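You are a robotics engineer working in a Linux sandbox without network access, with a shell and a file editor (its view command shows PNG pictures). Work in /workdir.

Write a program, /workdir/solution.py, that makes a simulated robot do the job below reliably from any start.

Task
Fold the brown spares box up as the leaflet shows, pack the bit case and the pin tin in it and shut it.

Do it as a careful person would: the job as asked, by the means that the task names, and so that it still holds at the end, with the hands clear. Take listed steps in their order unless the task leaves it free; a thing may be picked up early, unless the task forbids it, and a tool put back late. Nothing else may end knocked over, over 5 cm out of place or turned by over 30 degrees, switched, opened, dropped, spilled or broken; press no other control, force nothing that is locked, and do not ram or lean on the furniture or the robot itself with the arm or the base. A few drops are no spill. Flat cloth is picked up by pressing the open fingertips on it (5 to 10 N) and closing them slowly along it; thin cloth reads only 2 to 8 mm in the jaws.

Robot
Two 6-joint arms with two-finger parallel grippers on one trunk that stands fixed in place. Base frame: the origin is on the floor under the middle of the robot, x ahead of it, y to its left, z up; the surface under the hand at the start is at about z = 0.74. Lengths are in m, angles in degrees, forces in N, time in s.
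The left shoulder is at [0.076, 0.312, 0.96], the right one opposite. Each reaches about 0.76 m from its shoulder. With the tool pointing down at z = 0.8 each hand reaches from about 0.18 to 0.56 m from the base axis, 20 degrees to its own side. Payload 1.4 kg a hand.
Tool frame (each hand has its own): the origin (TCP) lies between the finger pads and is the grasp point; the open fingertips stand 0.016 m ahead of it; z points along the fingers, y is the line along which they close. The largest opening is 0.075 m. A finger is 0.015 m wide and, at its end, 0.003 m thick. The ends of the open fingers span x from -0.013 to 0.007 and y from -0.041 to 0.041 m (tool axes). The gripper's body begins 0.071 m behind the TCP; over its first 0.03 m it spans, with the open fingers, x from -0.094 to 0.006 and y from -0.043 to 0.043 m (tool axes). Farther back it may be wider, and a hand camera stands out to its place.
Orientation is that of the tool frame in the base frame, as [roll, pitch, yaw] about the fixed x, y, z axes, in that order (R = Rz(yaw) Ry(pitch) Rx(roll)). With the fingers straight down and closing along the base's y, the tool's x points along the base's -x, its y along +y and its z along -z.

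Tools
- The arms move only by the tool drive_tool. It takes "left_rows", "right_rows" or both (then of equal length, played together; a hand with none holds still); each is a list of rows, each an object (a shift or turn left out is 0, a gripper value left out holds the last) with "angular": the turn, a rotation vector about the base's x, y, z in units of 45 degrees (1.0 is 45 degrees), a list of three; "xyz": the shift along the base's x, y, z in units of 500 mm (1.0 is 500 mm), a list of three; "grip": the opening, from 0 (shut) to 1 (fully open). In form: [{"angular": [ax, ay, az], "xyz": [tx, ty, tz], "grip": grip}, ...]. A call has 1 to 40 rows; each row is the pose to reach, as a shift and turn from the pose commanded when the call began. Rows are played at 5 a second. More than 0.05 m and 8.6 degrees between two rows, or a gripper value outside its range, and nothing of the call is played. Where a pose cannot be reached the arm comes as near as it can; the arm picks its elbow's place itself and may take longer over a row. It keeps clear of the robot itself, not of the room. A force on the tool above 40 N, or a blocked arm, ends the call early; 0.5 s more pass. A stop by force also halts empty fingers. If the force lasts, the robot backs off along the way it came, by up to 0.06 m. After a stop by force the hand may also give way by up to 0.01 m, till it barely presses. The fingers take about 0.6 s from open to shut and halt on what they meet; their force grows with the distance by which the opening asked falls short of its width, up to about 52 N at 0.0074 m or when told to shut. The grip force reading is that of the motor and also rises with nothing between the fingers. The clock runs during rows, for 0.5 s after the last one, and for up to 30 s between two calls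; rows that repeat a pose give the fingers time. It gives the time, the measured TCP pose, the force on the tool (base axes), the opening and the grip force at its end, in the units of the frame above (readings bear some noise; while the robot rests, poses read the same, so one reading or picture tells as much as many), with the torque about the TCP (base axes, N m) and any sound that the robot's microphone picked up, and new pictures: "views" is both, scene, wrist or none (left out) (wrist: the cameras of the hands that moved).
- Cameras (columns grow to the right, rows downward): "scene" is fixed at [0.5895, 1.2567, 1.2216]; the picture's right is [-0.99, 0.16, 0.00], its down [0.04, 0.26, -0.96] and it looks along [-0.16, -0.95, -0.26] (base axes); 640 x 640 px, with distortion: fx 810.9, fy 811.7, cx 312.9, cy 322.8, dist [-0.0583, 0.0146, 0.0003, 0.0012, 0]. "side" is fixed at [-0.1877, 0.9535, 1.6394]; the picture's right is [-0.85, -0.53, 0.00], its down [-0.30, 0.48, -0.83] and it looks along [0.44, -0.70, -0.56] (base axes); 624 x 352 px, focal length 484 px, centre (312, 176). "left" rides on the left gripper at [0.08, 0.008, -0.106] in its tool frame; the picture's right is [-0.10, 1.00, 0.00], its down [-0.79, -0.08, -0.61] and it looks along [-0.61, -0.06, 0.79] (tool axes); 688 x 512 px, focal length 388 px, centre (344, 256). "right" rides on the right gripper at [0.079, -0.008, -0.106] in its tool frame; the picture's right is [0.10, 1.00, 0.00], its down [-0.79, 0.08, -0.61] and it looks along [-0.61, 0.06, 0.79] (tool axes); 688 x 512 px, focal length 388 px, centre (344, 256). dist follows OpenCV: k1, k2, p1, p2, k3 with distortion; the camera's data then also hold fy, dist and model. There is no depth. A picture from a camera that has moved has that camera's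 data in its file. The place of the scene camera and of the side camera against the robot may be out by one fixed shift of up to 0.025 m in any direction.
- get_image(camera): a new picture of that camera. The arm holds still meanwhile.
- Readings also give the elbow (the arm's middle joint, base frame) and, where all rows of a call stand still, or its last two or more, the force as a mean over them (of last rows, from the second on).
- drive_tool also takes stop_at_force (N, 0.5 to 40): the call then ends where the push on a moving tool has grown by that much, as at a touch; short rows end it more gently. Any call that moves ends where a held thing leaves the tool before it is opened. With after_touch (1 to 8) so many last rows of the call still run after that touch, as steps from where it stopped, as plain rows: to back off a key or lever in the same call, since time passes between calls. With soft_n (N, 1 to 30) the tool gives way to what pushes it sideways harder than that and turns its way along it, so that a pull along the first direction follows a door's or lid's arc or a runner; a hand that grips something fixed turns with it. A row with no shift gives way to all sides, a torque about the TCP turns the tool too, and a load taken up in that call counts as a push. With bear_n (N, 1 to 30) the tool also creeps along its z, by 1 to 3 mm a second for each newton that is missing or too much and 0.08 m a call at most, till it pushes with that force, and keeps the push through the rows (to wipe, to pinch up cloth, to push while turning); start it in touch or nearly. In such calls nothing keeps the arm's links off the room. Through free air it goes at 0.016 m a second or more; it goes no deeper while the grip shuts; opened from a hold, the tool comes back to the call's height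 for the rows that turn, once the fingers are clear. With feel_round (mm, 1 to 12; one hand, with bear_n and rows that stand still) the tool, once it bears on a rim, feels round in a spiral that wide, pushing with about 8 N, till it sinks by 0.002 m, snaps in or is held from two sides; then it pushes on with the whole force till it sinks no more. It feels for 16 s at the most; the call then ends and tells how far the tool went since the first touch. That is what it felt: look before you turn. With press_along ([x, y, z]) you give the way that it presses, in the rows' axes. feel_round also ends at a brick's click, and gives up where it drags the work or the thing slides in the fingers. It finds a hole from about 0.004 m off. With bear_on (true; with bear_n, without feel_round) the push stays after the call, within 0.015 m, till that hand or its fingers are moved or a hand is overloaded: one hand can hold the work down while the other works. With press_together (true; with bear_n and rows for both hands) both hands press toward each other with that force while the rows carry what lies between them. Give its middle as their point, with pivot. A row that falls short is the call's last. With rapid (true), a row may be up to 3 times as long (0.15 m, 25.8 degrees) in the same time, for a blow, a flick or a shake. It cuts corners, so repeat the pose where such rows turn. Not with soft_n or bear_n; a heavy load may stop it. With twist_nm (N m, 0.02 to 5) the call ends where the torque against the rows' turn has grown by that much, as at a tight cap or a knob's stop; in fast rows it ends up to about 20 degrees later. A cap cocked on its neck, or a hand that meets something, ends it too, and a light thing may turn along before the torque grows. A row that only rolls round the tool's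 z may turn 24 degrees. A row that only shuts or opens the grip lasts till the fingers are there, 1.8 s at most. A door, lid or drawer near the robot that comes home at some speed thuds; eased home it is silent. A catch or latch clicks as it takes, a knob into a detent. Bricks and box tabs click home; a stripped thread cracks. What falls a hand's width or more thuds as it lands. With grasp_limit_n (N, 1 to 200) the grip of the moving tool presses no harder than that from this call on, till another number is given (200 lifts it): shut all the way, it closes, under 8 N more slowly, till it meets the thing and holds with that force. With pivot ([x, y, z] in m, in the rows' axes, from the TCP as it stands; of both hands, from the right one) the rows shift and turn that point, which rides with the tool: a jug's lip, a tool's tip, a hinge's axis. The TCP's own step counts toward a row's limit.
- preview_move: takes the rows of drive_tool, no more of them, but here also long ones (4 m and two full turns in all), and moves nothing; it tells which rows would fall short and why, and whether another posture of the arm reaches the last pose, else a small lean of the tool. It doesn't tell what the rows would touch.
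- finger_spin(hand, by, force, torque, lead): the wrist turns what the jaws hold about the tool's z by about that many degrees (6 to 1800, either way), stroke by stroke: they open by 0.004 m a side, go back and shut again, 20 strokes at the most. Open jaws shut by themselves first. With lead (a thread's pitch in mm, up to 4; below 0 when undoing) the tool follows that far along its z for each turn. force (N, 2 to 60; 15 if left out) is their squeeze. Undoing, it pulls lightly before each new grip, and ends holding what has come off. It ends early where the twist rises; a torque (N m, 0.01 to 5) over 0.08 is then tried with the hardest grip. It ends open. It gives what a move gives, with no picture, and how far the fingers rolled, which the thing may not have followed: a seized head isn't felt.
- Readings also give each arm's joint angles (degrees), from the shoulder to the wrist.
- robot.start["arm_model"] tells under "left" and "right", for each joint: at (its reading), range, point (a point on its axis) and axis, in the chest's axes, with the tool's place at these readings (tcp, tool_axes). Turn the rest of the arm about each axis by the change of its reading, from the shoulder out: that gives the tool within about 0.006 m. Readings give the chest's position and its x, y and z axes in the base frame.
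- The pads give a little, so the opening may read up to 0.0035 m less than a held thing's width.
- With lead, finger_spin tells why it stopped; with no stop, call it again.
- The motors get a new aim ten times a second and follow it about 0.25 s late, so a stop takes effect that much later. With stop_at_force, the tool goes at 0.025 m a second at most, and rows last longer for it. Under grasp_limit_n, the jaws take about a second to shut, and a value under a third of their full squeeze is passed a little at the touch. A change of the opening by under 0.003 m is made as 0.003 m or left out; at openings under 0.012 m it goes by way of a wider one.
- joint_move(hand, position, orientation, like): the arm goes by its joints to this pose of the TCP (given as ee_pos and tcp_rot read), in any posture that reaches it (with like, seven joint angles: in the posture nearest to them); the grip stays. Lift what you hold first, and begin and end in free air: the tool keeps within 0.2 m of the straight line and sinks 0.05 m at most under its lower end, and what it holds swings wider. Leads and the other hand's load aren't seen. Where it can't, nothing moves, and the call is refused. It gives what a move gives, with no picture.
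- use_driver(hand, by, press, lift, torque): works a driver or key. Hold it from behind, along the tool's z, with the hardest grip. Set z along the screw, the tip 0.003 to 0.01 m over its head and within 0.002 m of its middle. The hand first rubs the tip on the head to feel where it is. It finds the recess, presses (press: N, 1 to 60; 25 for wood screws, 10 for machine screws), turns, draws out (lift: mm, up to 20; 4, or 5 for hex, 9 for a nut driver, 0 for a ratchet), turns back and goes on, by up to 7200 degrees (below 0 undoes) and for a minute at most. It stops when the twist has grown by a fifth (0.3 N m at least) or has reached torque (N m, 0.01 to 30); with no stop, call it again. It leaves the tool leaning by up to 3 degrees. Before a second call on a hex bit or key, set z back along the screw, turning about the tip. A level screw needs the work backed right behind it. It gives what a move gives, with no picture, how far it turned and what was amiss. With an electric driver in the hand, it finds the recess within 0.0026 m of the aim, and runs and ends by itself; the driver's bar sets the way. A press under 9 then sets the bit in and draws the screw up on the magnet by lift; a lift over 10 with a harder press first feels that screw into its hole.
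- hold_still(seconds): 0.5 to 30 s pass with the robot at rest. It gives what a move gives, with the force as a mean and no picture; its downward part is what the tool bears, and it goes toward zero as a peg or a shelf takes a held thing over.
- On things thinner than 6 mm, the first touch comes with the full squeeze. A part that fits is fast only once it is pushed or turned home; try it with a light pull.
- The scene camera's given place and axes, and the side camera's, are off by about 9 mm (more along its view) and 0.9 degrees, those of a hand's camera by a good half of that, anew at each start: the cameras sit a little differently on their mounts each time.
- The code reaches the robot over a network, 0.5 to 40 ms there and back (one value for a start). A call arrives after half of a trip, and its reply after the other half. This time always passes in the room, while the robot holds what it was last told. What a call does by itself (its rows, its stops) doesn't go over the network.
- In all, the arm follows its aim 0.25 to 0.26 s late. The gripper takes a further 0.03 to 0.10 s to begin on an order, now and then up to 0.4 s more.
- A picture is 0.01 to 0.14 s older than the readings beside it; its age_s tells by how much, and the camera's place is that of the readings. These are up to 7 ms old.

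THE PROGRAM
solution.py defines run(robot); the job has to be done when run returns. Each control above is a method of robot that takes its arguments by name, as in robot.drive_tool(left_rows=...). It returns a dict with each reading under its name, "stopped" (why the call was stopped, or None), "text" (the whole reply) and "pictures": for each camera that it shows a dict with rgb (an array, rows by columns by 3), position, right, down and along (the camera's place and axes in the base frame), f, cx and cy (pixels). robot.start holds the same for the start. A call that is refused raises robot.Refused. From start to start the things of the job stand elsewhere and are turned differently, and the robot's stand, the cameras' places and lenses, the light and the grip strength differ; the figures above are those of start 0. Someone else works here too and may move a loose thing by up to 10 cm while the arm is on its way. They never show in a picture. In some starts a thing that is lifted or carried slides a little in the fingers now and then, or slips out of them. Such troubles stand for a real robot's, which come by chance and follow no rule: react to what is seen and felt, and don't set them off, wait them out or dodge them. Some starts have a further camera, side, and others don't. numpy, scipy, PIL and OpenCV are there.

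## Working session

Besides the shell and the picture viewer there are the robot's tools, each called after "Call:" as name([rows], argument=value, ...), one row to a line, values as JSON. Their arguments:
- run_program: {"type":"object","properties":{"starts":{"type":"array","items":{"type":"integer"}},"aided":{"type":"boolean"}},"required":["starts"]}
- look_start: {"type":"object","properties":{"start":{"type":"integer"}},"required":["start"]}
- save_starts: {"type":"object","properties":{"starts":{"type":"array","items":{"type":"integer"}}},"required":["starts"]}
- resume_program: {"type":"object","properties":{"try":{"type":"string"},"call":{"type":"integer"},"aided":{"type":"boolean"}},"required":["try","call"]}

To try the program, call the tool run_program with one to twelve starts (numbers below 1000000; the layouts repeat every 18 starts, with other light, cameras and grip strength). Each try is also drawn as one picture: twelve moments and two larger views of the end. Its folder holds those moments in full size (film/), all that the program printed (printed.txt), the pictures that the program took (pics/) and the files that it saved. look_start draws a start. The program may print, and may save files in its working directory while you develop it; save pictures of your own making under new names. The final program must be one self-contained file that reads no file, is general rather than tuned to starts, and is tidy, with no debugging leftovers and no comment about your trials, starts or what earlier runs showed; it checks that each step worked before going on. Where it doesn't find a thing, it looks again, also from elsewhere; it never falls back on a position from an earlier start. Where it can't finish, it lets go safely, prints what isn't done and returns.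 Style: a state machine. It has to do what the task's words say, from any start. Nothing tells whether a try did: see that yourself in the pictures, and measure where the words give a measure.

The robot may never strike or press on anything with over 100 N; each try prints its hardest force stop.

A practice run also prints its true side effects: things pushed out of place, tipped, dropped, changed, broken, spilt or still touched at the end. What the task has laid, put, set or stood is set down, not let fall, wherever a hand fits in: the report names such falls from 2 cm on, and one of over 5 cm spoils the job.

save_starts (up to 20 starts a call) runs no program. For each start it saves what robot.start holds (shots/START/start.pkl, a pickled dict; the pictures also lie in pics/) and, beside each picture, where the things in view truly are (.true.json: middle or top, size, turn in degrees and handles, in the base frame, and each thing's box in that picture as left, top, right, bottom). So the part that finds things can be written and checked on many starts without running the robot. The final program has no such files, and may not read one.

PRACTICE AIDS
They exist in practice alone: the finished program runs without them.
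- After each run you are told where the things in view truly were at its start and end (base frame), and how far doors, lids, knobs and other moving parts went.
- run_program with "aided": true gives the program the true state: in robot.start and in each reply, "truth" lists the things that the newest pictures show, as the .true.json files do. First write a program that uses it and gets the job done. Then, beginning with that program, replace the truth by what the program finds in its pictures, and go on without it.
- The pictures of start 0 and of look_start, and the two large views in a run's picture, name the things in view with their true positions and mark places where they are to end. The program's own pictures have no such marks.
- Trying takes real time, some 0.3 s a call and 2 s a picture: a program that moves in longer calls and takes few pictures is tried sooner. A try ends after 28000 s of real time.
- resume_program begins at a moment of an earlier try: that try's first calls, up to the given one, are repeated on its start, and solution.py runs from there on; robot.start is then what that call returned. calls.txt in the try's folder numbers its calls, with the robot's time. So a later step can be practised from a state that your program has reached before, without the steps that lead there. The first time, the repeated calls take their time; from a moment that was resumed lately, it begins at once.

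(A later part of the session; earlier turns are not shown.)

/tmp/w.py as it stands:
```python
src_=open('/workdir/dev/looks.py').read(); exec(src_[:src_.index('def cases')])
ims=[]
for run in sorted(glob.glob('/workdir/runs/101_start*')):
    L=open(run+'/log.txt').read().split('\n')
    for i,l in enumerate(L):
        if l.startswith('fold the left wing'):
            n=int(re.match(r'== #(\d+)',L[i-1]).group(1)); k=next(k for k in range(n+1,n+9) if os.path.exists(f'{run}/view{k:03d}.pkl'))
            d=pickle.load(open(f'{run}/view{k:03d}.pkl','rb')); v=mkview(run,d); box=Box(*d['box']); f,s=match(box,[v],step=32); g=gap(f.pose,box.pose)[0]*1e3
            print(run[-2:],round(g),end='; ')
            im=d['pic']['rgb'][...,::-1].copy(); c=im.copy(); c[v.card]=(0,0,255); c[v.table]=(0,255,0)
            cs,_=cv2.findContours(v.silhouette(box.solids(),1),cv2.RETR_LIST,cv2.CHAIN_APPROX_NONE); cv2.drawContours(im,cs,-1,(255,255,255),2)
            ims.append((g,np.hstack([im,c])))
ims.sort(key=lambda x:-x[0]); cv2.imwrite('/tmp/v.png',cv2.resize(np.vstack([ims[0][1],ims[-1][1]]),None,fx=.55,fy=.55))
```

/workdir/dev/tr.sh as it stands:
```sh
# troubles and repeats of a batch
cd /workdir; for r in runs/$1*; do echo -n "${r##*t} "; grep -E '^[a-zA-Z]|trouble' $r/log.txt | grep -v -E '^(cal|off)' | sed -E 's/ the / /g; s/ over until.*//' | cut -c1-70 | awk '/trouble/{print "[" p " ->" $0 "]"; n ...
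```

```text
truly, at the end (base frame, m): brown spares box middle [0.343, 0.11, 0.741], turned -83.0 degrees; bit case middle [0.345, 0.078, 0.752], turned -172.0 degrees; brown spares box inside top [0.344, 0.11, 0.743], turned -83.0 degrees; pin tin middle [0.339, 0.15, 0.752], turned -173.0 degrees; brown spares box left side middle [0.332, 0.201, 0.763], turned to 89.5 degrees (shut 90.0, open 0.0); brown spares box left lid wing middle [0.337, 0.196, 0.766], turned to 92.7 degrees (shut 90.0, open 0.0); box leaflet middle [0.513, -0.372, 0.873], turned -92.0 degrees; brown spares box wall top middle [0.284, 0.103, 0.785], turned to 77.6 degrees (shut 90.0, open 0.0); brown spares box left back ear middle [0.392, 0.184, 0.763], turned to 89.7 degrees (shut 90.0, open 0.0); brown spares box lid middle [0.35, 0.111, 0.782], turned to 94.9 degrees (shut 90.0, open 0.0); brown spares box inner wall middle [0.288, 0.104, 0.765], turned to 101.2 degrees (shut 90.0, open 0.0); brown spares box front wall middle [0.281, 0.103, 0.763], turned to 89.5 degrees (shut 90.0, open 0.0); brown spares box lid flap middle [0.293, 0.104, 0.763], turned to 84.7 degrees (shut 90.0, open 0.0); brown spares box back wall middle [0.405, 0.118, 0.763], turned to 87.3 degrees (shut 90.0, open 0.0); brown spares box right front ear middle [0.292, 0.039, 0.763], turned to 89.6 degrees (shut 90.0, open 0.0); brown spares box right lid wing middle [0.358, 0.025, 0.766], turned to 92.7 degrees (shut 90.0, open 0.0)
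truly, parts that move: brown spares box right front ear turns from 90 (shut) to 0 (open) degrees: -0 at the start, -5.1 to 157.4 on the way, 89.6 at the end; brown spares box right side turns from 90 (shut) to 0 (open) degrees: 0 at the start, 0 to 136.9 on the way, 89.5 at the end; brown spares box front wall turns from 90 (shut) to 0 (open) degrees: -0 at the start, -0 to 91.3 on the way, 89.5 at the end; brown spares box wall top turns from 90 (shut) to 0 (open) degrees: -0 at the start, -0 to 84.7 on the way, 77.6 at the end; brown spares box inner wall turns from 90 (shut) to 0 (open) degrees: 0 at the start, 0 to 110.4 on the way, 101.2 at the end; brown spares box right back ear turns from 90 (shut) to 0 (open) degrees: 0 at the start, -5.1 to 158.3 on the way, 89.7 at the end; brown spares box back wall turns from 90 (shut) to 0 (open) degrees: -0 at the start, -0.8 to 90.6 on the way, 87.3 at the end; brown spares box left front ear turns from 90 (shut) to 0 (open) degrees: -0 at the start, -2.5 to 151.9 on the way, 89.6 at the end
calls 389 real 1222 troubles 1 The box is folded, packed and shut.

start 116: the program ran to its end; ended at 770 s after 397 calls; force stops 0; side effects: none; picture: runs/107_start116/film.png
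truly, at the start (base frame, m): brown spares box middle [0.364, -0.104, 0.741], turned -73.0 degrees; bit case middle [0.421, -0.27, 0.749], turned -177.0 degrees; brown spares box inside top [0.366, -0.104, 0.743], turned -73.0 degrees; pin tin middle [0.326, 0.193, 0.749], turned 176.0 degrees; brown spares box right front ear middle [0.317, -0.237, 0.741], turned to -0.0 degrees (shut 90.0, open 0.0); brown spares box right side middle [0.398, -0.212, 0.741], turned to 0.0 degrees (shut 90.0, open 0.0); brown spares box front wall middle [0.285, -0.129, 0.741], turned to -0.0 degrees (shut 90.0, open 0.0); brown spares box wall top middle [0.261, -0.137, 0.741], turned to -0.0 degrees (shut 90.0, open 0.0); brown spares box inner wall middle [0.238, -0.144, 0.741], turned to 0.0 degrees (shut 90.0, open 0.0); brown spares box right back ear middle [0.477, -0.187, 0.741], turned to 0.0 degrees (shut 90.0, open 0.0); brown spares box back wall middle [0.444, -0.079, 0.741], turned to -0.0 degrees (shut 90.0, open 0.0); brown spares box left front ear middle [0.249, -0.022, 0.741], turned to -0.0 degrees (shut 90.0, open 0.0); brown spares box left side middle [0.33, 0.004, 0.741], turned to 0.0 degrees (shut 90.0, open 0.0); brown spares box right lid wing middle [0.551, -0.153, 0.741], turned to 0.0 degrees (shut 90.0, open 0.0); brown spares box left back ear middle [0.409, 0.028, 0.741], turned to 0.0 degrees (shut 90.0, open 0.0); brown spares box lid middle [0.518, -0.056, 0.741], turned to -0.0 degrees (shut 90.0, open 0.0)
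truly, at the end (base frame, m): brown spares box middle [0.336, 0.103, 0.741], turned -85.0 degrees; bit case middle [0.343, 0.068, 0.752], turned -174.0 degrees; pin tin middle [0.33, 0.14, 0.752], turned -175.0 degrees; brown spares box left side middle [0.327, 0.194, 0.763], turned to 91.4 degrees (shut 90.0, open 0.0); brown spares box left lid wing middle [0.332, 0.19, 0.767], turned to 92.9 degrees (shut 90.0, open 0.0); brown spares box left front ear middle [0.271, 0.162, 0.762], turned to 89.6 degrees (shut 90.0, open 0.0); brown spares box wall top middle [0.277, 0.098, 0.785], turned to 77.3 degrees (shut 90.0, open 0.0); brown spares box left back ear middle [0.387, 0.175, 0.762], turned to 89.4 degrees (shut 90.0, open 0.0); brown spares box lid middle [0.342, 0.104, 0.782], turned to 94.8 degrees (shut 90.0, open 0.0); brown spares box inner wall middle [0.281, 0.098, 0.765], turned to 101.5 degrees (shut 90.0, open 0.0); brown spares box front wall middle [0.274, 0.098, 0.763], turned to 89.5 degrees (shut 90.0, open 0.0); brown spares box lid flap middle [0.286, 0.099, 0.763], turned to 84.7 degrees (shut 90.0, open 0.0); brown spares box back wall middle [0.398, 0.109, 0.763], turned to 87.3 degrees (shut 90.0, open 0.0); brown spares box right front ear middle [0.283, 0.034, 0.763], turned to 89.6 degrees (shut 90.0, open 0.0); brown spares box right lid wing middle [0.349, 0.018, 0.767], turned to 93.0 degrees (shut 90.0, open 0.0); brown spares box right back ear middle [0.4, 0.042, 0.763], turned to 89.7 degrees (shut 90.0, open 0.0)
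truly, parts that move: brown spares box right front ear turns from 90 (shut) to 0 (open) degrees: -0 at the start, -3.5 to 154.5 on the way, 89.6 at the end; brown spares box right side turns from 90 (shut) to 0 (open) degrees: 0 at the start, 0 to 136.1 on the way, 89.5 at the end; brown spares box front wall turns from 90 (shut) to 0 (open) degrees: -0 at the start, -0 to 91.2 on the way, 89.5 at the end; brown spares box wall top turns from 90 (shut) to 0 (open) degrees: -0 at the start, -0 to 86.9 on the way, 77.3 at the end; brown spares box inner wall turns from 90 (shut) to 0 (open) degrees: 0 at the start, 0 to 109.9 on the way, 101.5 at the end; brown spares box right back ear turns from 90 (shut) to 0 (open) degrees: 0 at the start, -3.5 to 160.7 on the way, 89.7 at the end; brown spares box back wall turns from 90 (shut) to 0 (open) degrees: -0 at the start, -0.6 to 90.6 on the way, 87.3 at the end; brown spares box left front ear turns from 90 (shut) to 0 (open) degrees: -0 at the start, -2.2 to 151.8 on the way, 89.6 at the end
calls 397 real 1161 troubles 0 The box is folded, packed and shut.

start 117: the program ran to its end; ended at 759 s after 383 calls; force stops 0; side effects: none; picture: runs/107_start117/film.png
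truly, at the start (base frame, m): brown spares box middle [0.481, -0.033, 0.741], turned -76.0 degrees; bit case middle [0.406, -0.235, 0.749], turned -4.0 degrees; brown spares box inside top [0.482, -0.032, 0.743], turned -76.0 degrees; pin tin middle [0.521, 0.17, 0.749], turned 159.0 degrees; box leaflet middle [0.586, -0.56, 0.873], turned -91.0 degrees; brown spares box right front ear middle [0.425, -0.163, 0.741], turned to -0.0 degrees (shut 90.0, open 0.0)
truly, at the end (base frame, m): brown spares box middle [0.334, 0.103, 0.741], turned -82.0 degrees; bit case middle [0.343, 0.069, 0.752], turned 7.0 degrees; pin tin middle [0.328, 0.143, 0.752], turned -172.0 degrees; brown spares box left lid wing middle [0.327, 0.19, 0.767], turned to 90.1 degrees (shut 90.0, open 0.0); brown spares box left side middle [0.322, 0.194, 0.763], turned to 89.4 degrees (shut 90.0, open 0.0); brown spares box wall top middle [0.276, 0.095, 0.785], turned to 77.4 degrees (shut 90.0, open 0.0); brown spares box left back ear middle [0.383, 0.177, 0.763], turned to 89.7 degrees (shut 90.0, open 0.0); brown spares box lid middle [0.341, 0.104, 0.783], turned to 94.2 degrees (shut 90.0, open 0.0); brown spares box inner wall middle [0.28, 0.096, 0.765], turned to 101.5 degrees (shut 90.0, open 0.0); brown spares box lid flap middle [0.284, 0.096, 0.764], turned to 85.3 degrees (shut 90.0, open 0.0); brown spares box front wall middle [0.273, 0.095, 0.763], turned to 89.5 degrees (shut 90.0, open 0.0); brown spares box back wall middle [0.396, 0.111, 0.763], turned to 87.2 degrees (shut 90.0, open 0.0); brown spares box right front ear middle [0.285, 0.031, 0.763], turned to 89.5 degrees (shut 90.0, open 0.0); brown spares box right lid wing middle [0.351, 0.018, 0.767], turned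 to 92.6 degrees (shut 90.0, open 0.0); brown spares box right side middle [0.346, 0.012, 0.763], turned to 89.4 degrees (shut 90.0, open 0.0)
truly, parts that move: brown spares box right front ear turns from 90 (shut) to 0 (open) degrees: -0 at the start, -3.2 to 155.4 on the way, 89.5 at the end; brown spares box inner wall turns from 90 (shut) to 0 (open) degrees: 0 at the start, 0 to 110.1 on the way, 101.5 at the end; brown spares box wall top turns from 90 (shut) to 0 (open) degrees: -0 at the start, -0 to 81 on the way, 77.4 at the end; brown spares box left front ear turns from 90 (shut) to 0 (open) degrees: -0 at the start, -2 to 154.6 on the way, 89.5 at the end; brown spares box front wall turns from 90 (shut) to 0 (open) degrees: -0 at the start, -0 to 91.4 on the way, 89.5 at the end; brown spares box right side turns from 90 (shut) to 0 (open) degrees: 0 at the start, -0.1 to 135.9 on the way, 89.4 at the end; brown spares box left side turns from 90 (shut) to 0 (open) degrees: 0 at the start, -0.1 to 135.3 on the way, 89.4 at the end; brown spares box left back ear turns from 90 (shut) to 0 (open) degrees: 0 at the start, -2 to 162.1 on the way, 89.7 at the end
calls 383 real 1153 troubles 0 The box is folded, packed and shut.

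start 118: the program ran to its end; ended at 769 s after 399 calls; force stops 0; side effects: none; picture: runs/107_start118/film.png
truly, at the start (base frame, m): brown spares box middle [0.317, -0.077, 0.741], turned -65.0 degrees; bit case middle [0.457, -0.245, 0.749], turned -25.0 degrees; brown spares box inside top [0.319, -0.076, 0.743], turned -65.0 degrees; pin tin middle [0.342, 0.172, 0.749], turned 87.0 degrees; brown spares box left side middle [0.269, 0.026, 0.741], turned to 0.0 degrees (shut 90.0, open 0.0); brown spares box left back ear middle [0.344, 0.06, 0.741], turned to 0.0 degrees (shut 90.0, open 0.0); brown spares box left front ear middle [0.192, -0.01, 0.741], turned to -0.0 degrees (shut 90.0, open 0.0); brown spares box back wall middle [0.393, -0.042, 0.741], turned to -0.0 degrees (shut 90.0, open 0.0); brown spares box left lid wing middle [0.423, 0.085, 0.741], turned to 0.0 degrees (shut 90.0, open 0.0); brown spares box front wall middle [0.241, -0.112, 0.741], turned to -0.0 degrees (shut 90.0, open 0.0); brown spares box right front ear middle [0.287, -0.215, 0.741], turned to -0.0 degrees (shut 90.0, open 0.0); brown spares box wall top middle [0.219, -0.122, 0.741], turned to -0.0 degrees (shut 90.0, open 0.0); brown spares box right side middle [0.365, -0.18, 0.741], turned to 0.0 degrees (shut 90.0, open 0.0); brown spares box inner wall middle [0.197, -0.133, 0.741], turned to 0.0 degrees (shut 90.0, open 0.0); brown spares box lid middle [0.463, -0.009, 0.741], turned to -0.0 degrees (shut 90.0, open 0.0); brown spares box right back ear middle [0.439, -0.145, 0.741], turned to 0.0 degrees (shut 90.0, open 0.0)
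truly, at the end (base frame, m): brown spares box middle [0.346, 0.1, 0.741], turned -84.0 degrees; bit case middle [0.352, 0.069, 0.752], turned 7.0 degrees; brown spares box inside top [0.348, 0.101, 0.743], turned -84.0 degrees; pin tin middle [0.343, 0.139, 0.752], turned 6.0 degrees; brown spares box left side middle [0.337, 0.191, 0.763], turned to 91.1 degrees (shut 90.0, open 0.0); brown spares box left lid wing middle [0.342, 0.187, 0.766], turned to 93.2 degrees (shut 90.0, open 0.0); brown spares box left front ear middle [0.282, 0.158, 0.762], turned to 89.6 degrees (shut 90.0, open 0.0); brown spares box wall top middle [0.288, 0.094, 0.785], turned to 76.8 degrees (shut 90.0, open 0.0); brown spares box left back ear middle [0.398, 0.173, 0.762], turned to 89.4 degrees (shut 90.0, open 0.0); brown spares box lid middle [0.353, 0.101, 0.782], turned to 94.9 degrees (shut 90.0, open 0.0); brown spares box inner wall middle [0.292, 0.095, 0.765], turned to 102.0 degrees (shut 90.0, open 0.0); brown spares box front wall middle [0.285, 0.094, 0.763], turned to 89.5 degrees (shut 90.0, open 0.0); brown spares box lid flap middle [0.296, 0.095, 0.763], turned to 84.7 degrees (shut 90.0, open 0.0); box leaflet middle [0.493, -0.524, 0.873], turned -104.0 degrees; brown spares box back wall middle [0.409, 0.107, 0.763], turned to 87.2 degrees (shut 90.0, open 0.0); brown spares box right front ear middle [0.295, 0.03, 0.763], turned to 89.6 degrees (shut 90.0, open 0.0)
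truly, parts that move: brown spares box left side turns from 90 (shut) to 0 (open) degrees: 0 at the start, -0.1 to 133.6 on the way, 91.1 at the end; brown spares box left back ear turns from 90 (shut) to 0 (open) degrees: 0 at the start, 0 to 164.6 on the way, 89.4 at the end; brown spares box left front ear turns from 90 (shut) to 0 (open) degrees: -0 at the start, -0 to 150.4 on the way, 89.6 at the end; brown spares box back wall turns from 90 (shut) to 0 (open) degrees: -0 at the start, -0.7 to 90.6 on the way, 87.2 at the end; brown spares box left lid wing turns from 90 (shut) to 0 (open) degrees: 0 at the start, 0 to 167.8 on the way, 93.2 at the end; brown spares box front wall turns from 90 (shut) to 0 (open) degrees: -0 at the start, -0 to 90.9 on the way, 89.5 at the end; brown spares box right front ear turns from 90 (shut) to 0 (open) degrees: -0 at the start, -4.9 to 152.1 on the way, 89.6 at the end; brown spares box wall top turns from 90 (shut) to 0 (open) degrees: -0 at the start, -0 to 81.8 on the way, 76.8 at the end
calls 399 real 1222 troubles 0 The box is folded, packed and shut.
```

```bash
cd /workdir; sh dev/tr.sh 107; grep -B12 LEAFLET runs/107_start{79,102,115}/log.txt | grep -v -E 'refine' | cut -c10-200 | grep -E 'LEAF|-[a-z]|=='; for s in 79 115; do grep -A3 -B8 'trouble' runs/107_start$s/log.txt | grep -v refine | cut -c1-160 | head -50; done
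```

```text
100 
101 
102 
107 
112 
113 
114 [find blank -> too few good pictures of blank] [again find blank] 
115 [pack bit case -> right hand fell short] 
116 
117 
118 
79 [again lift left side] [fold right ears in -> stopped in row 12 (right hand): arm was blocked; commanded ] [again fold right ears in] [fold right ears in -> stopped in row 12 (right hand): arm was blocked; commanded ] [again fold right ears in] 
  #150 l [-0.6 90.1 30.9] F[0 2 1] w0.0/38 ls=92 box[1 -1 -0]
  #151 ls=78 box[1 -1 -0]
  #155 t=285 saw [385.9  86.6] -0.7 box[1 2 0] ls=76/78 lfe=88/86 lbe=91/92 
== #156 t=285 real=410 bc [ 231.5 -153.6] err[ 3.9 -1.9] -0 pt [344.4 399.2] err[ 2.4 -8.8] 2
fold the right ears in
  #161 l [-3.6 51.1  3.8] F[ 0  1 23] w0.0/40  box[1 2 0]
  #162 >> stopped in row 12 (right hand): the arm was blocked; the commanded pose is now the measured one ['the right wrist leant on something, up to 12 N']
  trouble: stopped in row 12 (right hand): the arm was blocked; the commanded pose is now the measured one
  #170 t=309 saw [387.4  88.2] -1.0 box[1 1 -1] rs=79/78 rfe=1/-1 rbe=-1/-1 
== #171 t=309 real=441 bc [ 231.5 -153.6] err[ 3.9 -1.9] -0 pt [343.7 398.9] err[ 3.2 -8.7] 2
fold the right ears in
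  #176 l [-3.6 52.1  3.1] F[ 0  0 21] w0.0/42  box[1 1 -1]
  #177 >> stopped in row 12 (right hand): the arm was blocked; the commanded pose is now the measured one ['the right wrist leant on something, up to 11 N']
  trouble: stopped in row 12 (right hand): the arm was blocked; the commanded pose is now the measured one
  #183 rbe=0 box[2 1 -1]
  #185 t=333 saw [387.9  88.5] -1.0 box[1 1 -1] rs=79/78 rfe=1/-1 rbe=-1/0 
  #307 lf=-2 box[4 -1 -0] t11
  #308 r [-60.1 -53.2  20.3] F[-2  0  8] w8.9/30 bw=28 lf=107 box[5 -1 -1]
  #309 bw=45 lf=60 box[5 -1 -1]
  #315 t=639 saw [344.7 105.3] 7.0 box[1 -1 -1] flap=64/60 
== #316 t=639 real=1031 bc [ 230.6 -151.7] err[1.6 1.1] -0 pt [344.7 398.3] err[ 3.8 -8.2] 1
pack the bit case
  #321 >> None ["right hand out of reach, approached as far as the arm can: row 7 (row 7: the arm would meet the robot's body; short by 0.018 m and 2.0 degrees)
  trouble: the right hand fell short
  #329 t=662 saw [344.2 104.7] 6.7 box[1 -0 -1]  
== #330 t=662 real=1056 bc [ 232.  -154.5] err[-20.9  -4.5] -0 pt [343.8 397.3] err[ 4.9 -7.5] 0
```

```bash
cd /workdir; ls; wc -l src/*; cat /tmp/pk.py; cat dev/go.sh dev/mk.sh
```

```text
dev
pics
runs
shots
solution.py
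src
start0
  141 src/1_math.py
  273 src/2_arm.py
  120 src/3_box.py
  215 src/4_see.py
  275 src/5_base.py
  495 src/6_fold.py
  176 src/7_pack.py
  126 src/8_job.py
 1821 total
import sys,glob,pickle
src=''.join(open(f).read() for f in sorted(glob.glob('/workdir/src/[1-9]_*.py'))); exec(src)
np.set_printoptions(linewidth=200,suppress=True,precision=1)
class R: start=pickle.load(open('/workdir/shots/1/start.pkl','rb'))
def loadjob(f):
    job=Job(R); S=pickle.load(open(f,'rb')); job.__dict__.update(S['d']); job.rig.clicks=S.get('clicks',0); job.box=Box(**S['box'])
    for h,a in S['arms'].items(): job.rig[h].__dict__.update(a); job.rig[h].way=Way(**a['way'])
    return job,S
def easel(t,off):
    T=off@on_table(*t['centre'][:2],t['yaw']+90); L,D,H=t['size']
    return apply(T,[(x,s*D/2*(1-z),z*H) for x in np.linspace(-L/2,L/2,85) for z in np.linspace(0,1,55) for s in(1,-1)])
if __name__=='__main__':
  for f in sys.argv[1:]:
    job,S=loadjob('/workdir/runs/'+f); E=cKDTree(easel(S['spy']['truth']['box leaflet'],S['spy']['off']))
    A=job.rig['right']; r=job.route('right',parked('right')); print(f,[w.pose[:3,3]*1000 for w in r], 'off',S['spy']['off'][:2,3]*1000)
    q=A.aim
    for w in between(r):
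        q,m=A.reach(w,q); t,ax,pts=A.chain(q); h=w.hull(); d=E.query(h)[0]; i=d.argmin()
        fa=np.linspace(pts[2],pts[3],20); 
        print(w.pose[:3,3]*1000,'m%.0f'%m,'d %.0f'%(d[i]*1000),apply(inv(w.pose),h[i])*1000,'fore %.0f'%(E.query(fa)[0].min()*1000),'lee %.0f'%(job.leeway(h)*1000),np.degrees(q))
# usage: go.sh STOP MAXT [run state-call]
cd /workdir; R=None; [ -n "$3" ] && R="'$(ls -d /workdir/runs/$3*|tail -1)/state$4.pkl'"
echo "VERBOSE=${V:-True}; STOP='$1'; MAXT=$2; RESUME=$R; SCENE=${SCENE:-False}" > dev/cfg.py; sh dev/mk.sh dev/w.py dev/cfg.py dev/t2.py $X
cd /workdir; cat src/[1-9]_*.py "$@" > solution.py
```

```bash
cd /workdir; cat src/1_math* src/2_arm* src/3_box*
```

```text
"""Fold the spares box, pack the bit case and the pin tin in it and shut it.

The hand cameras are calibrated on the flat blank and then follow a hinged model
of the box. The job is a state machine: every state has a test on what was last
seen and felt, and the first state whose test fails is the one to run.
"""
import re
from collections import Counter
from contextlib import suppress
from dataclasses import dataclass, field, replace
from functools import partial
from itertools import islice, permutations, product
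from typing import Callable

import cv2
import numpy as np
from scipy.ndimage import map_coordinates
from scipy.spatial import cKDTree
from scipy.spatial.transform import Rotation

MM = 1e-3
TABLE = 0.74
SIDES = {"left": 1, "right": -1}
OTHER = {"left": "right", "right": "left"}
X, Y, Z = np.eye(3)
DOWN = np.diag([-1.0, 1.0, -1.0])


class Trouble(Exception):
    """A step did not go as planned."""


class Shortfall(Trouble):
    """A hand has not got as far as it was sent."""


# ---------------------------------------------------------------- geometry

def unit(v):
    v = np.asarray(v, float)
    return v / np.linalg.norm(v)


def sin(degrees):
    return np.sin(np.radians(degrees))


def cos(degrees):
    return np.cos(np.radians(degrees))


def bearing(v):
    return np.degrees(np.arctan2(v[1], v[0]))


def wrap(degrees):
    return (degrees + 180) % 360 - 180


def expm(v):
    """Rotation matrix of a rotation vector."""
    return cv2.Rodrigues(np.array(v, float))[0]


def logm(r):
    return Rotation.from_matrix(r).as_rotvec()


def turn(axis, degrees):
    return expm(unit(axis) * np.radians(degrees))


def squared(m):
    u, _, v = np.linalg.svd(m)
    return u @ v


def pose(r=None, p=(0, 0, 0)):
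    t = np.eye(4)
    if r is not None:
        t[:3, :3] = r
    t[:3, 3] = p
    return t


def inv(t):
    return pose(t[:3, :3].T, -t[:3, :3].T @ t[:3, 3])


def apply(t, points):
    return np.asarray(points, float) @ t[:3, :3].T + t[:3, 3]


def twist(x):
    return pose(expm(x[3:6]), x[:3])


def about(point, axis, degrees):
    """The motion that turns space about a line."""
    r = turn(axis, degrees)
    return pose(r, point - r @ point)


def blend(a, b, s):
    r = expm(s * logm(b[:3, :3] @ a[:3, :3].T)) @ a[:3, :3]
    return pose(r, a[:3, 3] + s * (b[:3, 3] - a[:3, 3]))


def gap(a, b):
    """Distance (m) and angle (degrees) between two poses."""
    return (np.linalg.norm(a[:3, 3] - b[:3, 3]),
            np.degrees(np.linalg.norm(logm(a[:3, :3] @ b[:3, :3].T))))


def robust_fit(residuals, spread):
    """The parameters, expected within `spread` of zero, that make the residuals least; outliers count less."""
    x = np.zeros(len(spread))
    for step in range(6):
        misses = residuals(x)
        if step < 2:
            rates = np.array([(residuals(x + nudge) - misses) / 1e-5 for nudge in np.eye(len(x)) * 1e-5])
        weighted = rates / (1 + (step >= 2) * (misses / 3) ** 2)
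        x = x - np.linalg.solve(weighted @ rates.T + np.diag(spread ** -2), weighted @ misses + x / spread ** 2)
    return x


def on_table(x, y, yaw=0.0):
    return pose(turn(Z, yaw), (x, y, TABLE))


def yaw_of(t):
    return bearing(t[:2, 0])


def hand(heading, lean=0.0, toward=None):
    """Tool orientation: fingers down, the camera looking along `heading`, then
    leant so that the tips point `lean` degrees to the bearing `toward`."""
    axis = np.cross(turn(Z, heading if toward is None else toward) @ X, Z)
    return turn(axis, lean) @ turn(Z, heading) @ DOWN


# ---------------------------------------------------------------- arms

JOINTS, ELBOW = [0, 1, 3, 4, 5, 6], 2
JOINT_STIFFNESS = np.array([80.0, 80.0, 80.0, 10.0, 10.0, 10.0])  # N m / rad
JOINT_PLAY = 0.004                     # rad by which friction makes a joint trail
JOINT_SAG = np.array([0.0, 0.024, 0.03, 0.11, 0.13, 0.1])         # rad for each m of the hand's lever
HAND_WEIGHT = (-0.02, 0.0, -0.113)     # where the hand's weight acts, tool frame
WIDE = 75.0                            # the largest opening, mm
FULL_GRIP = 200                        # lifts the limit on the grip's force
TIP = np.array([-0.002, 0.0, 0.016])   # between the fingertips, tool frame
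PLATFORM = (0.19, 0.855)               # the robot's deck lies behind this x and below this z


@dataclass(frozen=True)
class Way:
    """A waypoint: the true tool pose, the opening (mm), and the force (base axes)
    that the tool is to exert at `point` (tool frame)."""
    pose: np.ndarray
    opening: float = 0.0
    push: np.ndarray = field(default_factory=lambda: np.zeros(3))
    point: np.ndarray = field(default_factory=TIP.copy)

    def moved(self, motion):
        return replace(self, pose=motion @ self.pose)

    def up(self, mm):
        return self.moved(pose(p=Z * mm * MM))

    def back(self, mm):
        return replace(self, pose=self.pose @ pose(p=-Z * mm * MM))

    def opened(self, mm):
        return replace(self, opening=mm)

    def pressing(self, newtons):
        return replace(self, push=-Z * newtons)

    def toward(self, other, s):
        return Way(blend(self.pose, other.pose, s), self.opening + s * (other.opening - self.opening),
                   self.push + s * (other.push - self.push), self.point + s * (other.point - self.point))

    def hull(self):
        """Points on the gripper's body, wrist, camera and fingers, base frame."""
        points = list(product(np.linspace(-94, 6, 7), np.linspace(-43, 43, 6), (-71, -101)))
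        points += [(32 * cos(a), 32 * sin(a), z) for a in range(0, 360, 45) for z in (-120, -150, -180, -210)]
        points += product((65, 95), (-15, 15), (-121, -91))
        for back in np.linspace(0, 87, 8):
            thick = 3 + min(0.38 * back, 25)
            points += [(x, e * (self.opening / 2 + y), 16 - back) for e in (1, -1) for y in (0, thick)
                       for x in np.linspace(-8 - min(0.7 * back, 45), 5, 3)]
        return apply(self.pose, np.array(points) * MM)


def touch(frame, spot, rot, opening=0.0, push=(0, 0, 0), at=(0, 0, 0)):
    """The waypoint that brings the point `at` (mm from between the fingertips, tool axes)
    to `spot` (mm). Spot, orientation and push are given in `frame`."""
    point = TIP + np.array(at) * MM
    return Way(frame @ pose(rot, np.array(spot) * MM - rot @ point), opening, frame[:3, :3] @ push, point)


def camera_pose(picture):
    axes = np.array([picture["right"], picture["down"], picture["along"]]).T
    return pose(squared(axes), picture["position"])


class Arm:
    """One arm: its kinematics, its calibration and what it was last told.
    `read` poses are those of the motors, `true` poses are calibrated."""

    def __init__(self, start, side):
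        self.side, self.sign, self.casts = side, SIDES[side], []
        model, chest = start["arm_model"][side], np.array(start["chest position"])
        self.q0 = np.radians(np.array(model["at"])[JOINTS])
        self.limits = np.radians(np.array(model["range"])[JOINTS])
        self.points = np.array(model["point"])[JOINTS] + chest
        self.axes = np.array([unit(a) for a in np.array(model["axis"])[JOINTS]])
        self.tool0 = pose(squared(np.array(model["tool_axes"]).T), model["tcp"] + chest)
        self.calibrate(np.zeros(18))
        self.take(start)
        self.mount = inv(self.read) @ camera_pose(start["pictures"][side])
        self.settle()

    def calibrate(self, errors):
        """Adopt the errors of the camera's mount, of the joints' zeros and of the arm's foot, six each."""
        self.mount_error, self.offsets = twist(errors[:6]), errors[6:12]
        self.foot_error = pose(p=self.points[0]) @ twist(errors[12:]) @ pose(p=-self.points[0])

    def take(self, reply):
        key = self.side + "_"
        rot = Rotation.from_euler("xyz", reply[key + "tcp_rot"], degrees=True)
        self.read = pose(rot.as_matrix(), reply[key + "ee_pos"])
        self.joints = list(reply[key + "joint angles"])
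        self.q = np.radians(np.array(self.joints)[JOINTS])
        self.opening = reply[key + "grip_width"] / MM

    def settle(self):
        """Take the measured pose as the commanded one."""
        self.command, self.way, self.adrift = self.read, Way(self.tool, self.opening), False
        self.aim, self.lead = self.reach(self.way, self.q)[0], np.zeros(6)

    def chain(self, q):
        """Tool pose, joint axes and joint points for joint angles q."""
        r, p, axes, points = np.eye(3), np.zeros(3), [], []
        for axis, point, angle in zip(self.axes, self.points, q - self.q0):
            axes.append(r @ axis)
            points.append(r @ point + p)
            step = expm(axis * angle)
            p = p + r @ (point - step @ point)
            r = r @ step
        return pose(r, p) @ self.tool0, np.array(axes), np.array(points)

    def fk(self, q):
        return self.chain(q)[0]

    def ik(self, target, q=None):
        """Joint angles for a pose and their margin to the limits (degrees; < 0: out of reach)."""
        if q is None:
            q = [-self.sign * np.radians(self.facing(target[:3, 3])), 0.6, 1.0, 1.0, 1.57, 0.0]
        q, weight = np.array(q, float), np.array([1, 1, 1, 0.2, 0.2, 0.2])
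        for _ in range(25):
            t, axes, points = self.chain(q)
            error = np.r_[target[:3, 3] - t[:3, 3], logm(target[:3, :3] @ t[:3, :3].T)]
            if np.abs(error).max() < 2e-5:
                q[5] = np.radians(wrap(np.degrees(q[5])))
                read = q - self.offsets
                return q, np.degrees(min((read - self.limits[:, 0]).min(), (self.limits[:, 1] - read).min()))
            jac = np.vstack([np.cross(axes, t[:3, 3] - points).T, axes.T]) * weight[:, None]
            step = np.linalg.solve(jac.T @ jac + 1e-6 * np.eye(6), jac.T @ (error * weight))
            q += step * min(1, 0.5 / np.abs(step).max())
        return q, -90.0

    def reach(self, way, q=None):
        """The true joint angles for a waypoint, and their margin."""
        return self.ik(inv(self.foot_error) @ way.pose, q)

    def torques(self, q, point, force):
        """The joint torques of a force (base axes) at a point of the tool."""
        t, axes, points = self.chain(q)
        return (np.cross(apply(t, point) - points, force) * axes).sum(1)

    def misreading(self, q):
        """By how much the true joint angles exceed the motors' readings."""
        return self.offsets + JOINT_SAG * self.torques(q, HAND_WEIGHT, -Z)

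    def truly(self, q):
        """The true tool pose at the joint readings q."""
        return self.foot_error @ self.fk(q + self.misreading(q))

    def facing(self, point):
        """The bearing of a point from the arm's foot."""
        return bearing(point[:2] - self.points[0, :2])

    def read_joints(self, read):
        return self.ik(read, self.q)[0]

    @property
    def tool(self):
        return self.truly(self.read_joints(self.read))

    def eye(self, q):
        """The true camera pose at the joint readings q."""
        return self.truly(q) @ self.mount @ self.mount_error

    def commands(self, ways):
        """The poses to command along these waypoints: the soft joints are led by
        their play and wound up by the torque that the push takes."""
        poses, aim, lead = [], self.aim, self.lead
        for way in ways:
            q, margin = self.reach(way, aim)
            if margin < -5:
                raise Trouble(f"the {self.side} hand cannot reach")
            lead, aim = np.clip(lead + 2 * (q - aim), -JOINT_PLAY, JOINT_PLAY), q
            wind_up = self.torques(q, way.point, way.push) / JOINT_STIFFNESS
            poses.append((self.fk(q - self.misreading(q - self.offsets) + lead + wind_up), way, aim, lead))
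        return poses

    def row(self, command, opening):
        return {"xyz": list((command[:3, 3] - self.command[:3, 3]) / 0.5),
                "angular": list(np.degrees(logm(command[:3, :3] @ self.command[:3, :3].T)) / 45),
                "grip": float(np.clip(opening / WIDE, 0, 1))}


class Rig:
    """Both arms, moved along waypoints."""

    def __init__(self, robot):
        self.robot, self.clicks = robot, 0
        self.arms = {side: Arm(robot.start, side) for side in SIDES}

    def __getitem__(self, side):
        return self.arms[side]

    def rows(self, paths, speed, spin):
        """Waypoints at 5 a second; hands pass their n-th waypoints together."""
        now, rows = {side: self[side].way for side in paths}, {side: [] for side in paths}
        for i in range(max(map(len, paths.values()))):
            then, seconds = {side: path[min(i, len(path) - 1)] for side, path in paths.items()}, 0.2
            for a, b in zip(now.values(), then.values()):
                distance, angle = gap(a.pose, b.pose)
                seconds = max(seconds, distance / speed, angle / spin, abs(a.opening - b.opening) / 125,
                              np.linalg.norm(a.push - b.push) / 12.5)
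            count = int(np.ceil(seconds * 5 - 1e-6))
            for side in paths:
                rows[side] += [now[side].toward(then[side], (j + 1) / count) for j in range(count)]
            now = then
        return rows

    def play(self, paths, speed=0.1, spin=35, hold=0.2, carrying=False, **options):
        """Move along the paths (side -> waypoints) and rest for `hold` seconds."""
        todo = self.rows(paths, speed, spin)
        todo = {side: self[side].commands(ways + ways[-1:] * round(hold * 5)) for side, ways in todo.items()}
        while count := min(40, *map(len, todo.values())):
            rows = {side + "_rows": [self[side].row(step[0], step[1].opening) for step in steps[:count]]
                    for side, steps in todo.items()}
            reply = self.call(self.robot.drive_tool, **rows, **options)
            lost = not carrying and re.search(r"row (\d+).*held thing left", reply["stopped"] or "")
            if reply["stopped"] and not lost:
                raise Trouble(reply["stopped"])
            self.note_shortfall(reply["text"])
            if lost:
                row = min(count, int(lost.group(1)))
                return self.go_on({side: [step[1] for step in steps[row - 1:]] for side, steps in todo.items()})
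            for side, steps in todo.items():
                arm = self[side]
                arm.command, arm.way, arm.aim, arm.lead = steps[count - 1]
                del steps[:count]

    def go_on(self, paths):
        """Card also leaves the jaws by design. The stop that follows leaves both hands slack,
        so they take up their pushes again and finish the move; its caller reads the opening."""
        paths = {side: paths.get(side, [arm.way]) for side, arm in self.arms.items()}
        for side, arm in self.arms.items():
            arm.settle()
            arm.way, arm.adrift = arm.way.opened(paths[side][0].opening), True
        self.play(paths, 0.2, hold=0)

    def note_shortfall(self, text):
        """Rows may fall a little short; the hand's command is then to be taken anew."""
        for side, report in re.findall(r"(left|right) hand out of reach(.*)", text):
            misses = np.array(re.findall(r"short by ([\d.]+) m and ([\d.]+)", report), float)
            if not len(misses) or (misses > (0.012, 10)).any():
                raise Shortfall(f"the {side} hand fell short")
            self[side].adrift = True

    def call(self, control, **arguments):
        try:
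            reply = control(**arguments)
        except self.robot.Refused as refusal:
            raise Trouble(f"refused: {refusal}")
        for arm in self.arms.values():
            arm.take(reply)
        self.clicks += "click" in reply["text"]
        return reply

    def relax(self, *sides):
        """Command the hands to where they are, so that they don't push and their commands are known."""
        for side in sides:
            arm = self[side]
            read, angles = arm.read, Rotation.from_matrix(arm.read[:3, :3]).as_euler("xyz", degrees=True)
            self.call(self.robot.joint_move, hand=side, position=list(read[:3, 3]), orientation=list(angles),
                      like=arm.joints)
            arm.settle()
            arm.command = read

    def reset(self, *sides):
        """Relax those of the hands whose commands are not known."""
        self.relax(*(side for side in sides if self[side].adrift))

    def view(self, side):
        arm, picture = self[side], self.robot.get_image(camera=side)["pictures"][side]
        return View(picture, arm, arm.read_joints(camera_pose(picture) @ inv(arm.mount)))


# ---------------------------------------------------------------- the box
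# Box frame: u toward the lid, v to the left, z up from the table; mm on the flat blank.

CARD = 3.0
FOLD, WALL, SIDE_FOLD, LID_FOLD, WING_FOLD, FLAP_FOLD = 61.5, 43.0, 91.5, 104.5, 87.0, 218.0
EAR_FOLD, INNER_FOLD = 58.2, -111.3
ROLLED = {"front": 88, "top": 85, "inner": 95}   # the front's creases while its tabs hold, ...
SPRUNG = {"front": 52, "top": 46, "inner": 62}   # ... and once they have let go


def mirrored(half):
    return half + [(u, -v) for u, v in half[::-1]]


def blank():
    """Panel name -> (parent, point on the crease, axis of the crease, outline); parents come first."""
    panels = {
        "base": (None, None, None, mirrored([(-FOLD, SIDE_FOLD), (FOLD, SIDE_FOLD)])),
        "front": ("base", (-FOLD, 0), Y, mirrored([(-104.6, 93.2), (-FOLD, 93.2)])),
        "top": ("front", (-104.6, 0), Y, mirrored([(INNER_FOLD, 89.0), (-104.6, 89.4)])),
        "inner": ("top", (INNER_FOLD, 0), Y, mirrored([(-152.4, 86.3), (INNER_FOLD, 89.0)])),
        "back": ("base", (FOLD, 0), -Y, mirrored([(FOLD, 91.8), (LID_FOLD, 91.8)])),
        "lid": ("back", (LID_FOLD, 0), -Y, mirrored([(LID_FOLD, 87.3), (FLAP_FOLD, 87.6)])),
        "flap": ("lid", (FLAP_FOLD, 0), -Y, mirrored([(FLAP_FOLD, 82.5), (253.1, 70.6)])),
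    }
    for side, e in SIDES.items():
        for name, parent, (u0, v0), axis, outline in (
                (" tab", "inner", (-152.4, 0), Y, [(-152.4, 33), (-155.4, 35), (-155.4, 66), (-152.4, 68)]),
                (" side", "base", (0, SIDE_FOLD), e * X,
                 [(-EAR_FOLD, SIDE_FOLD), (-EAR_FOLD, 135), (EAR_FOLD, 135), (EAR_FOLD, SIDE_FOLD)]),
                (" front ear", side + " side", (-EAR_FOLD, 0), Y,
                 [(-EAR_FOLD, 95.1), (-114, 95.1), (-114, 123), (-93.8, 133.1), (-EAR_FOLD, 133.1)]),
                (" back ear", side + " side", (EAR_FOLD, 0), -Y,
                 [(EAR_FOLD, 133), (89, 133), (108.9, 122.9), (108.9, 95), (EAR_FOLD, 95)]),
                (" wing", "lid", (0, WING_FOLD), e * X, [(110.6, 87), (112.6, 94.4), (118, 102.2), (129.4, 111.6),
                                                         (149.2, 122.3), (197.8, 122.3), (211.3, 87)])):
            panels[side + name] = (parent, (u0, e * v0), axis, [(u, e * v) for u, v in outline])
    return panels


def both_faces(points):
    return np.array([(u, v, z) for z in (0, CARD) for u, v in points]) * MM


def rim(outline, spacing=4.0):
    """Points along a panel's edges, on both its faces, and the edges' directions."""
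    points, directions = [], []
    for a, b in zip(np.array(outline), np.roll(outline, -1, 0)):
        length = np.linalg.norm(b - a)
        for s in np.linspace(3, length - 3, int(length / spacing)) if length > 7 else ():
            points.append(a + (b - a) * s / length)
            directions.append(np.r_[(b - a) / length, 0])
    return both_faces(points), np.array(directions * 2)


PANELS = blank()
CORNERS = {name: both_faces(panel[3]) for name, panel in PANELS.items()}
RIMS = {name: rim(panel[3]) for name, panel in PANELS.items()}


def lineage(name):
    """The creases between the base and a panel."""
    return [] if name == "base" else lineage(PANELS[name][0]) + [name]


def crease(name, angle):
    _, point, axis, _ = PANELS[name]
    return about(np.r_[point, CARD / 2] * MM, axis, angle)


@dataclass(frozen=True)
class Box:
    """Where the box stands and how far each crease is bent (degrees)."""
    pose: np.ndarray
    angles: dict = field(default_factory=lambda: dict.fromkeys(PANELS, 0.0))

    def __getitem__(self, name):
        return self.angles[name]

    def at(self, where):
        return replace(self, pose=where)

    def bent(self, angles):
        return replace(self, angles={**self.angles, **angles})

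    def local(self, name, angles=None):
        """The motion that takes a panel from the flat blank to its place, in the box frame."""
        angles, motion = {**self.angles, **(angles or {})}, np.eye(4)
        for link in lineage(name):
            motion = motion @ crease(link, angles[link])
        return motion

    def on(self, name, point, angles=None):
        """Where a point of the blank (mm) lies in the box frame, and its panel's inward normal."""
        motion = self.local(name, angles)
        return apply(motion, np.array(point) * MM) / MM, motion[:3, 2]

    def frames(self):
        frames = {"base": self.pose}
        for name, (parent, *_) in PANELS.items():
            if parent:
                frames[name] = frames[parent] @ crease(name, self[name]) if self[name] else frames[parent]
        return frames

    def solids(self):
        return [apply(frame, CORNERS[name]) for name, frame in self.frames().items()]

    def edges(self):
        """Points on all edges, the edges' directions and the names of their panels."""
        frames = self.frames()
        return (np.vstack([apply(frames[name], RIMS[name][0]) for name in PANELS]),
                np.vstack([RIMS[name][1] @ frames[name][:3, :3].T for name in PANELS]),
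                np.concatenate([[name] * len(RIMS[name][0]) for name in PANELS]))


def spring(angle, length=186.0):
    """The torque (N m) that bends a fresh crease of this length (mm) so far."""
    return 0.0046 * length / 186 * (min(angle, 15) + 0.35 * max(0, angle - 15))
```

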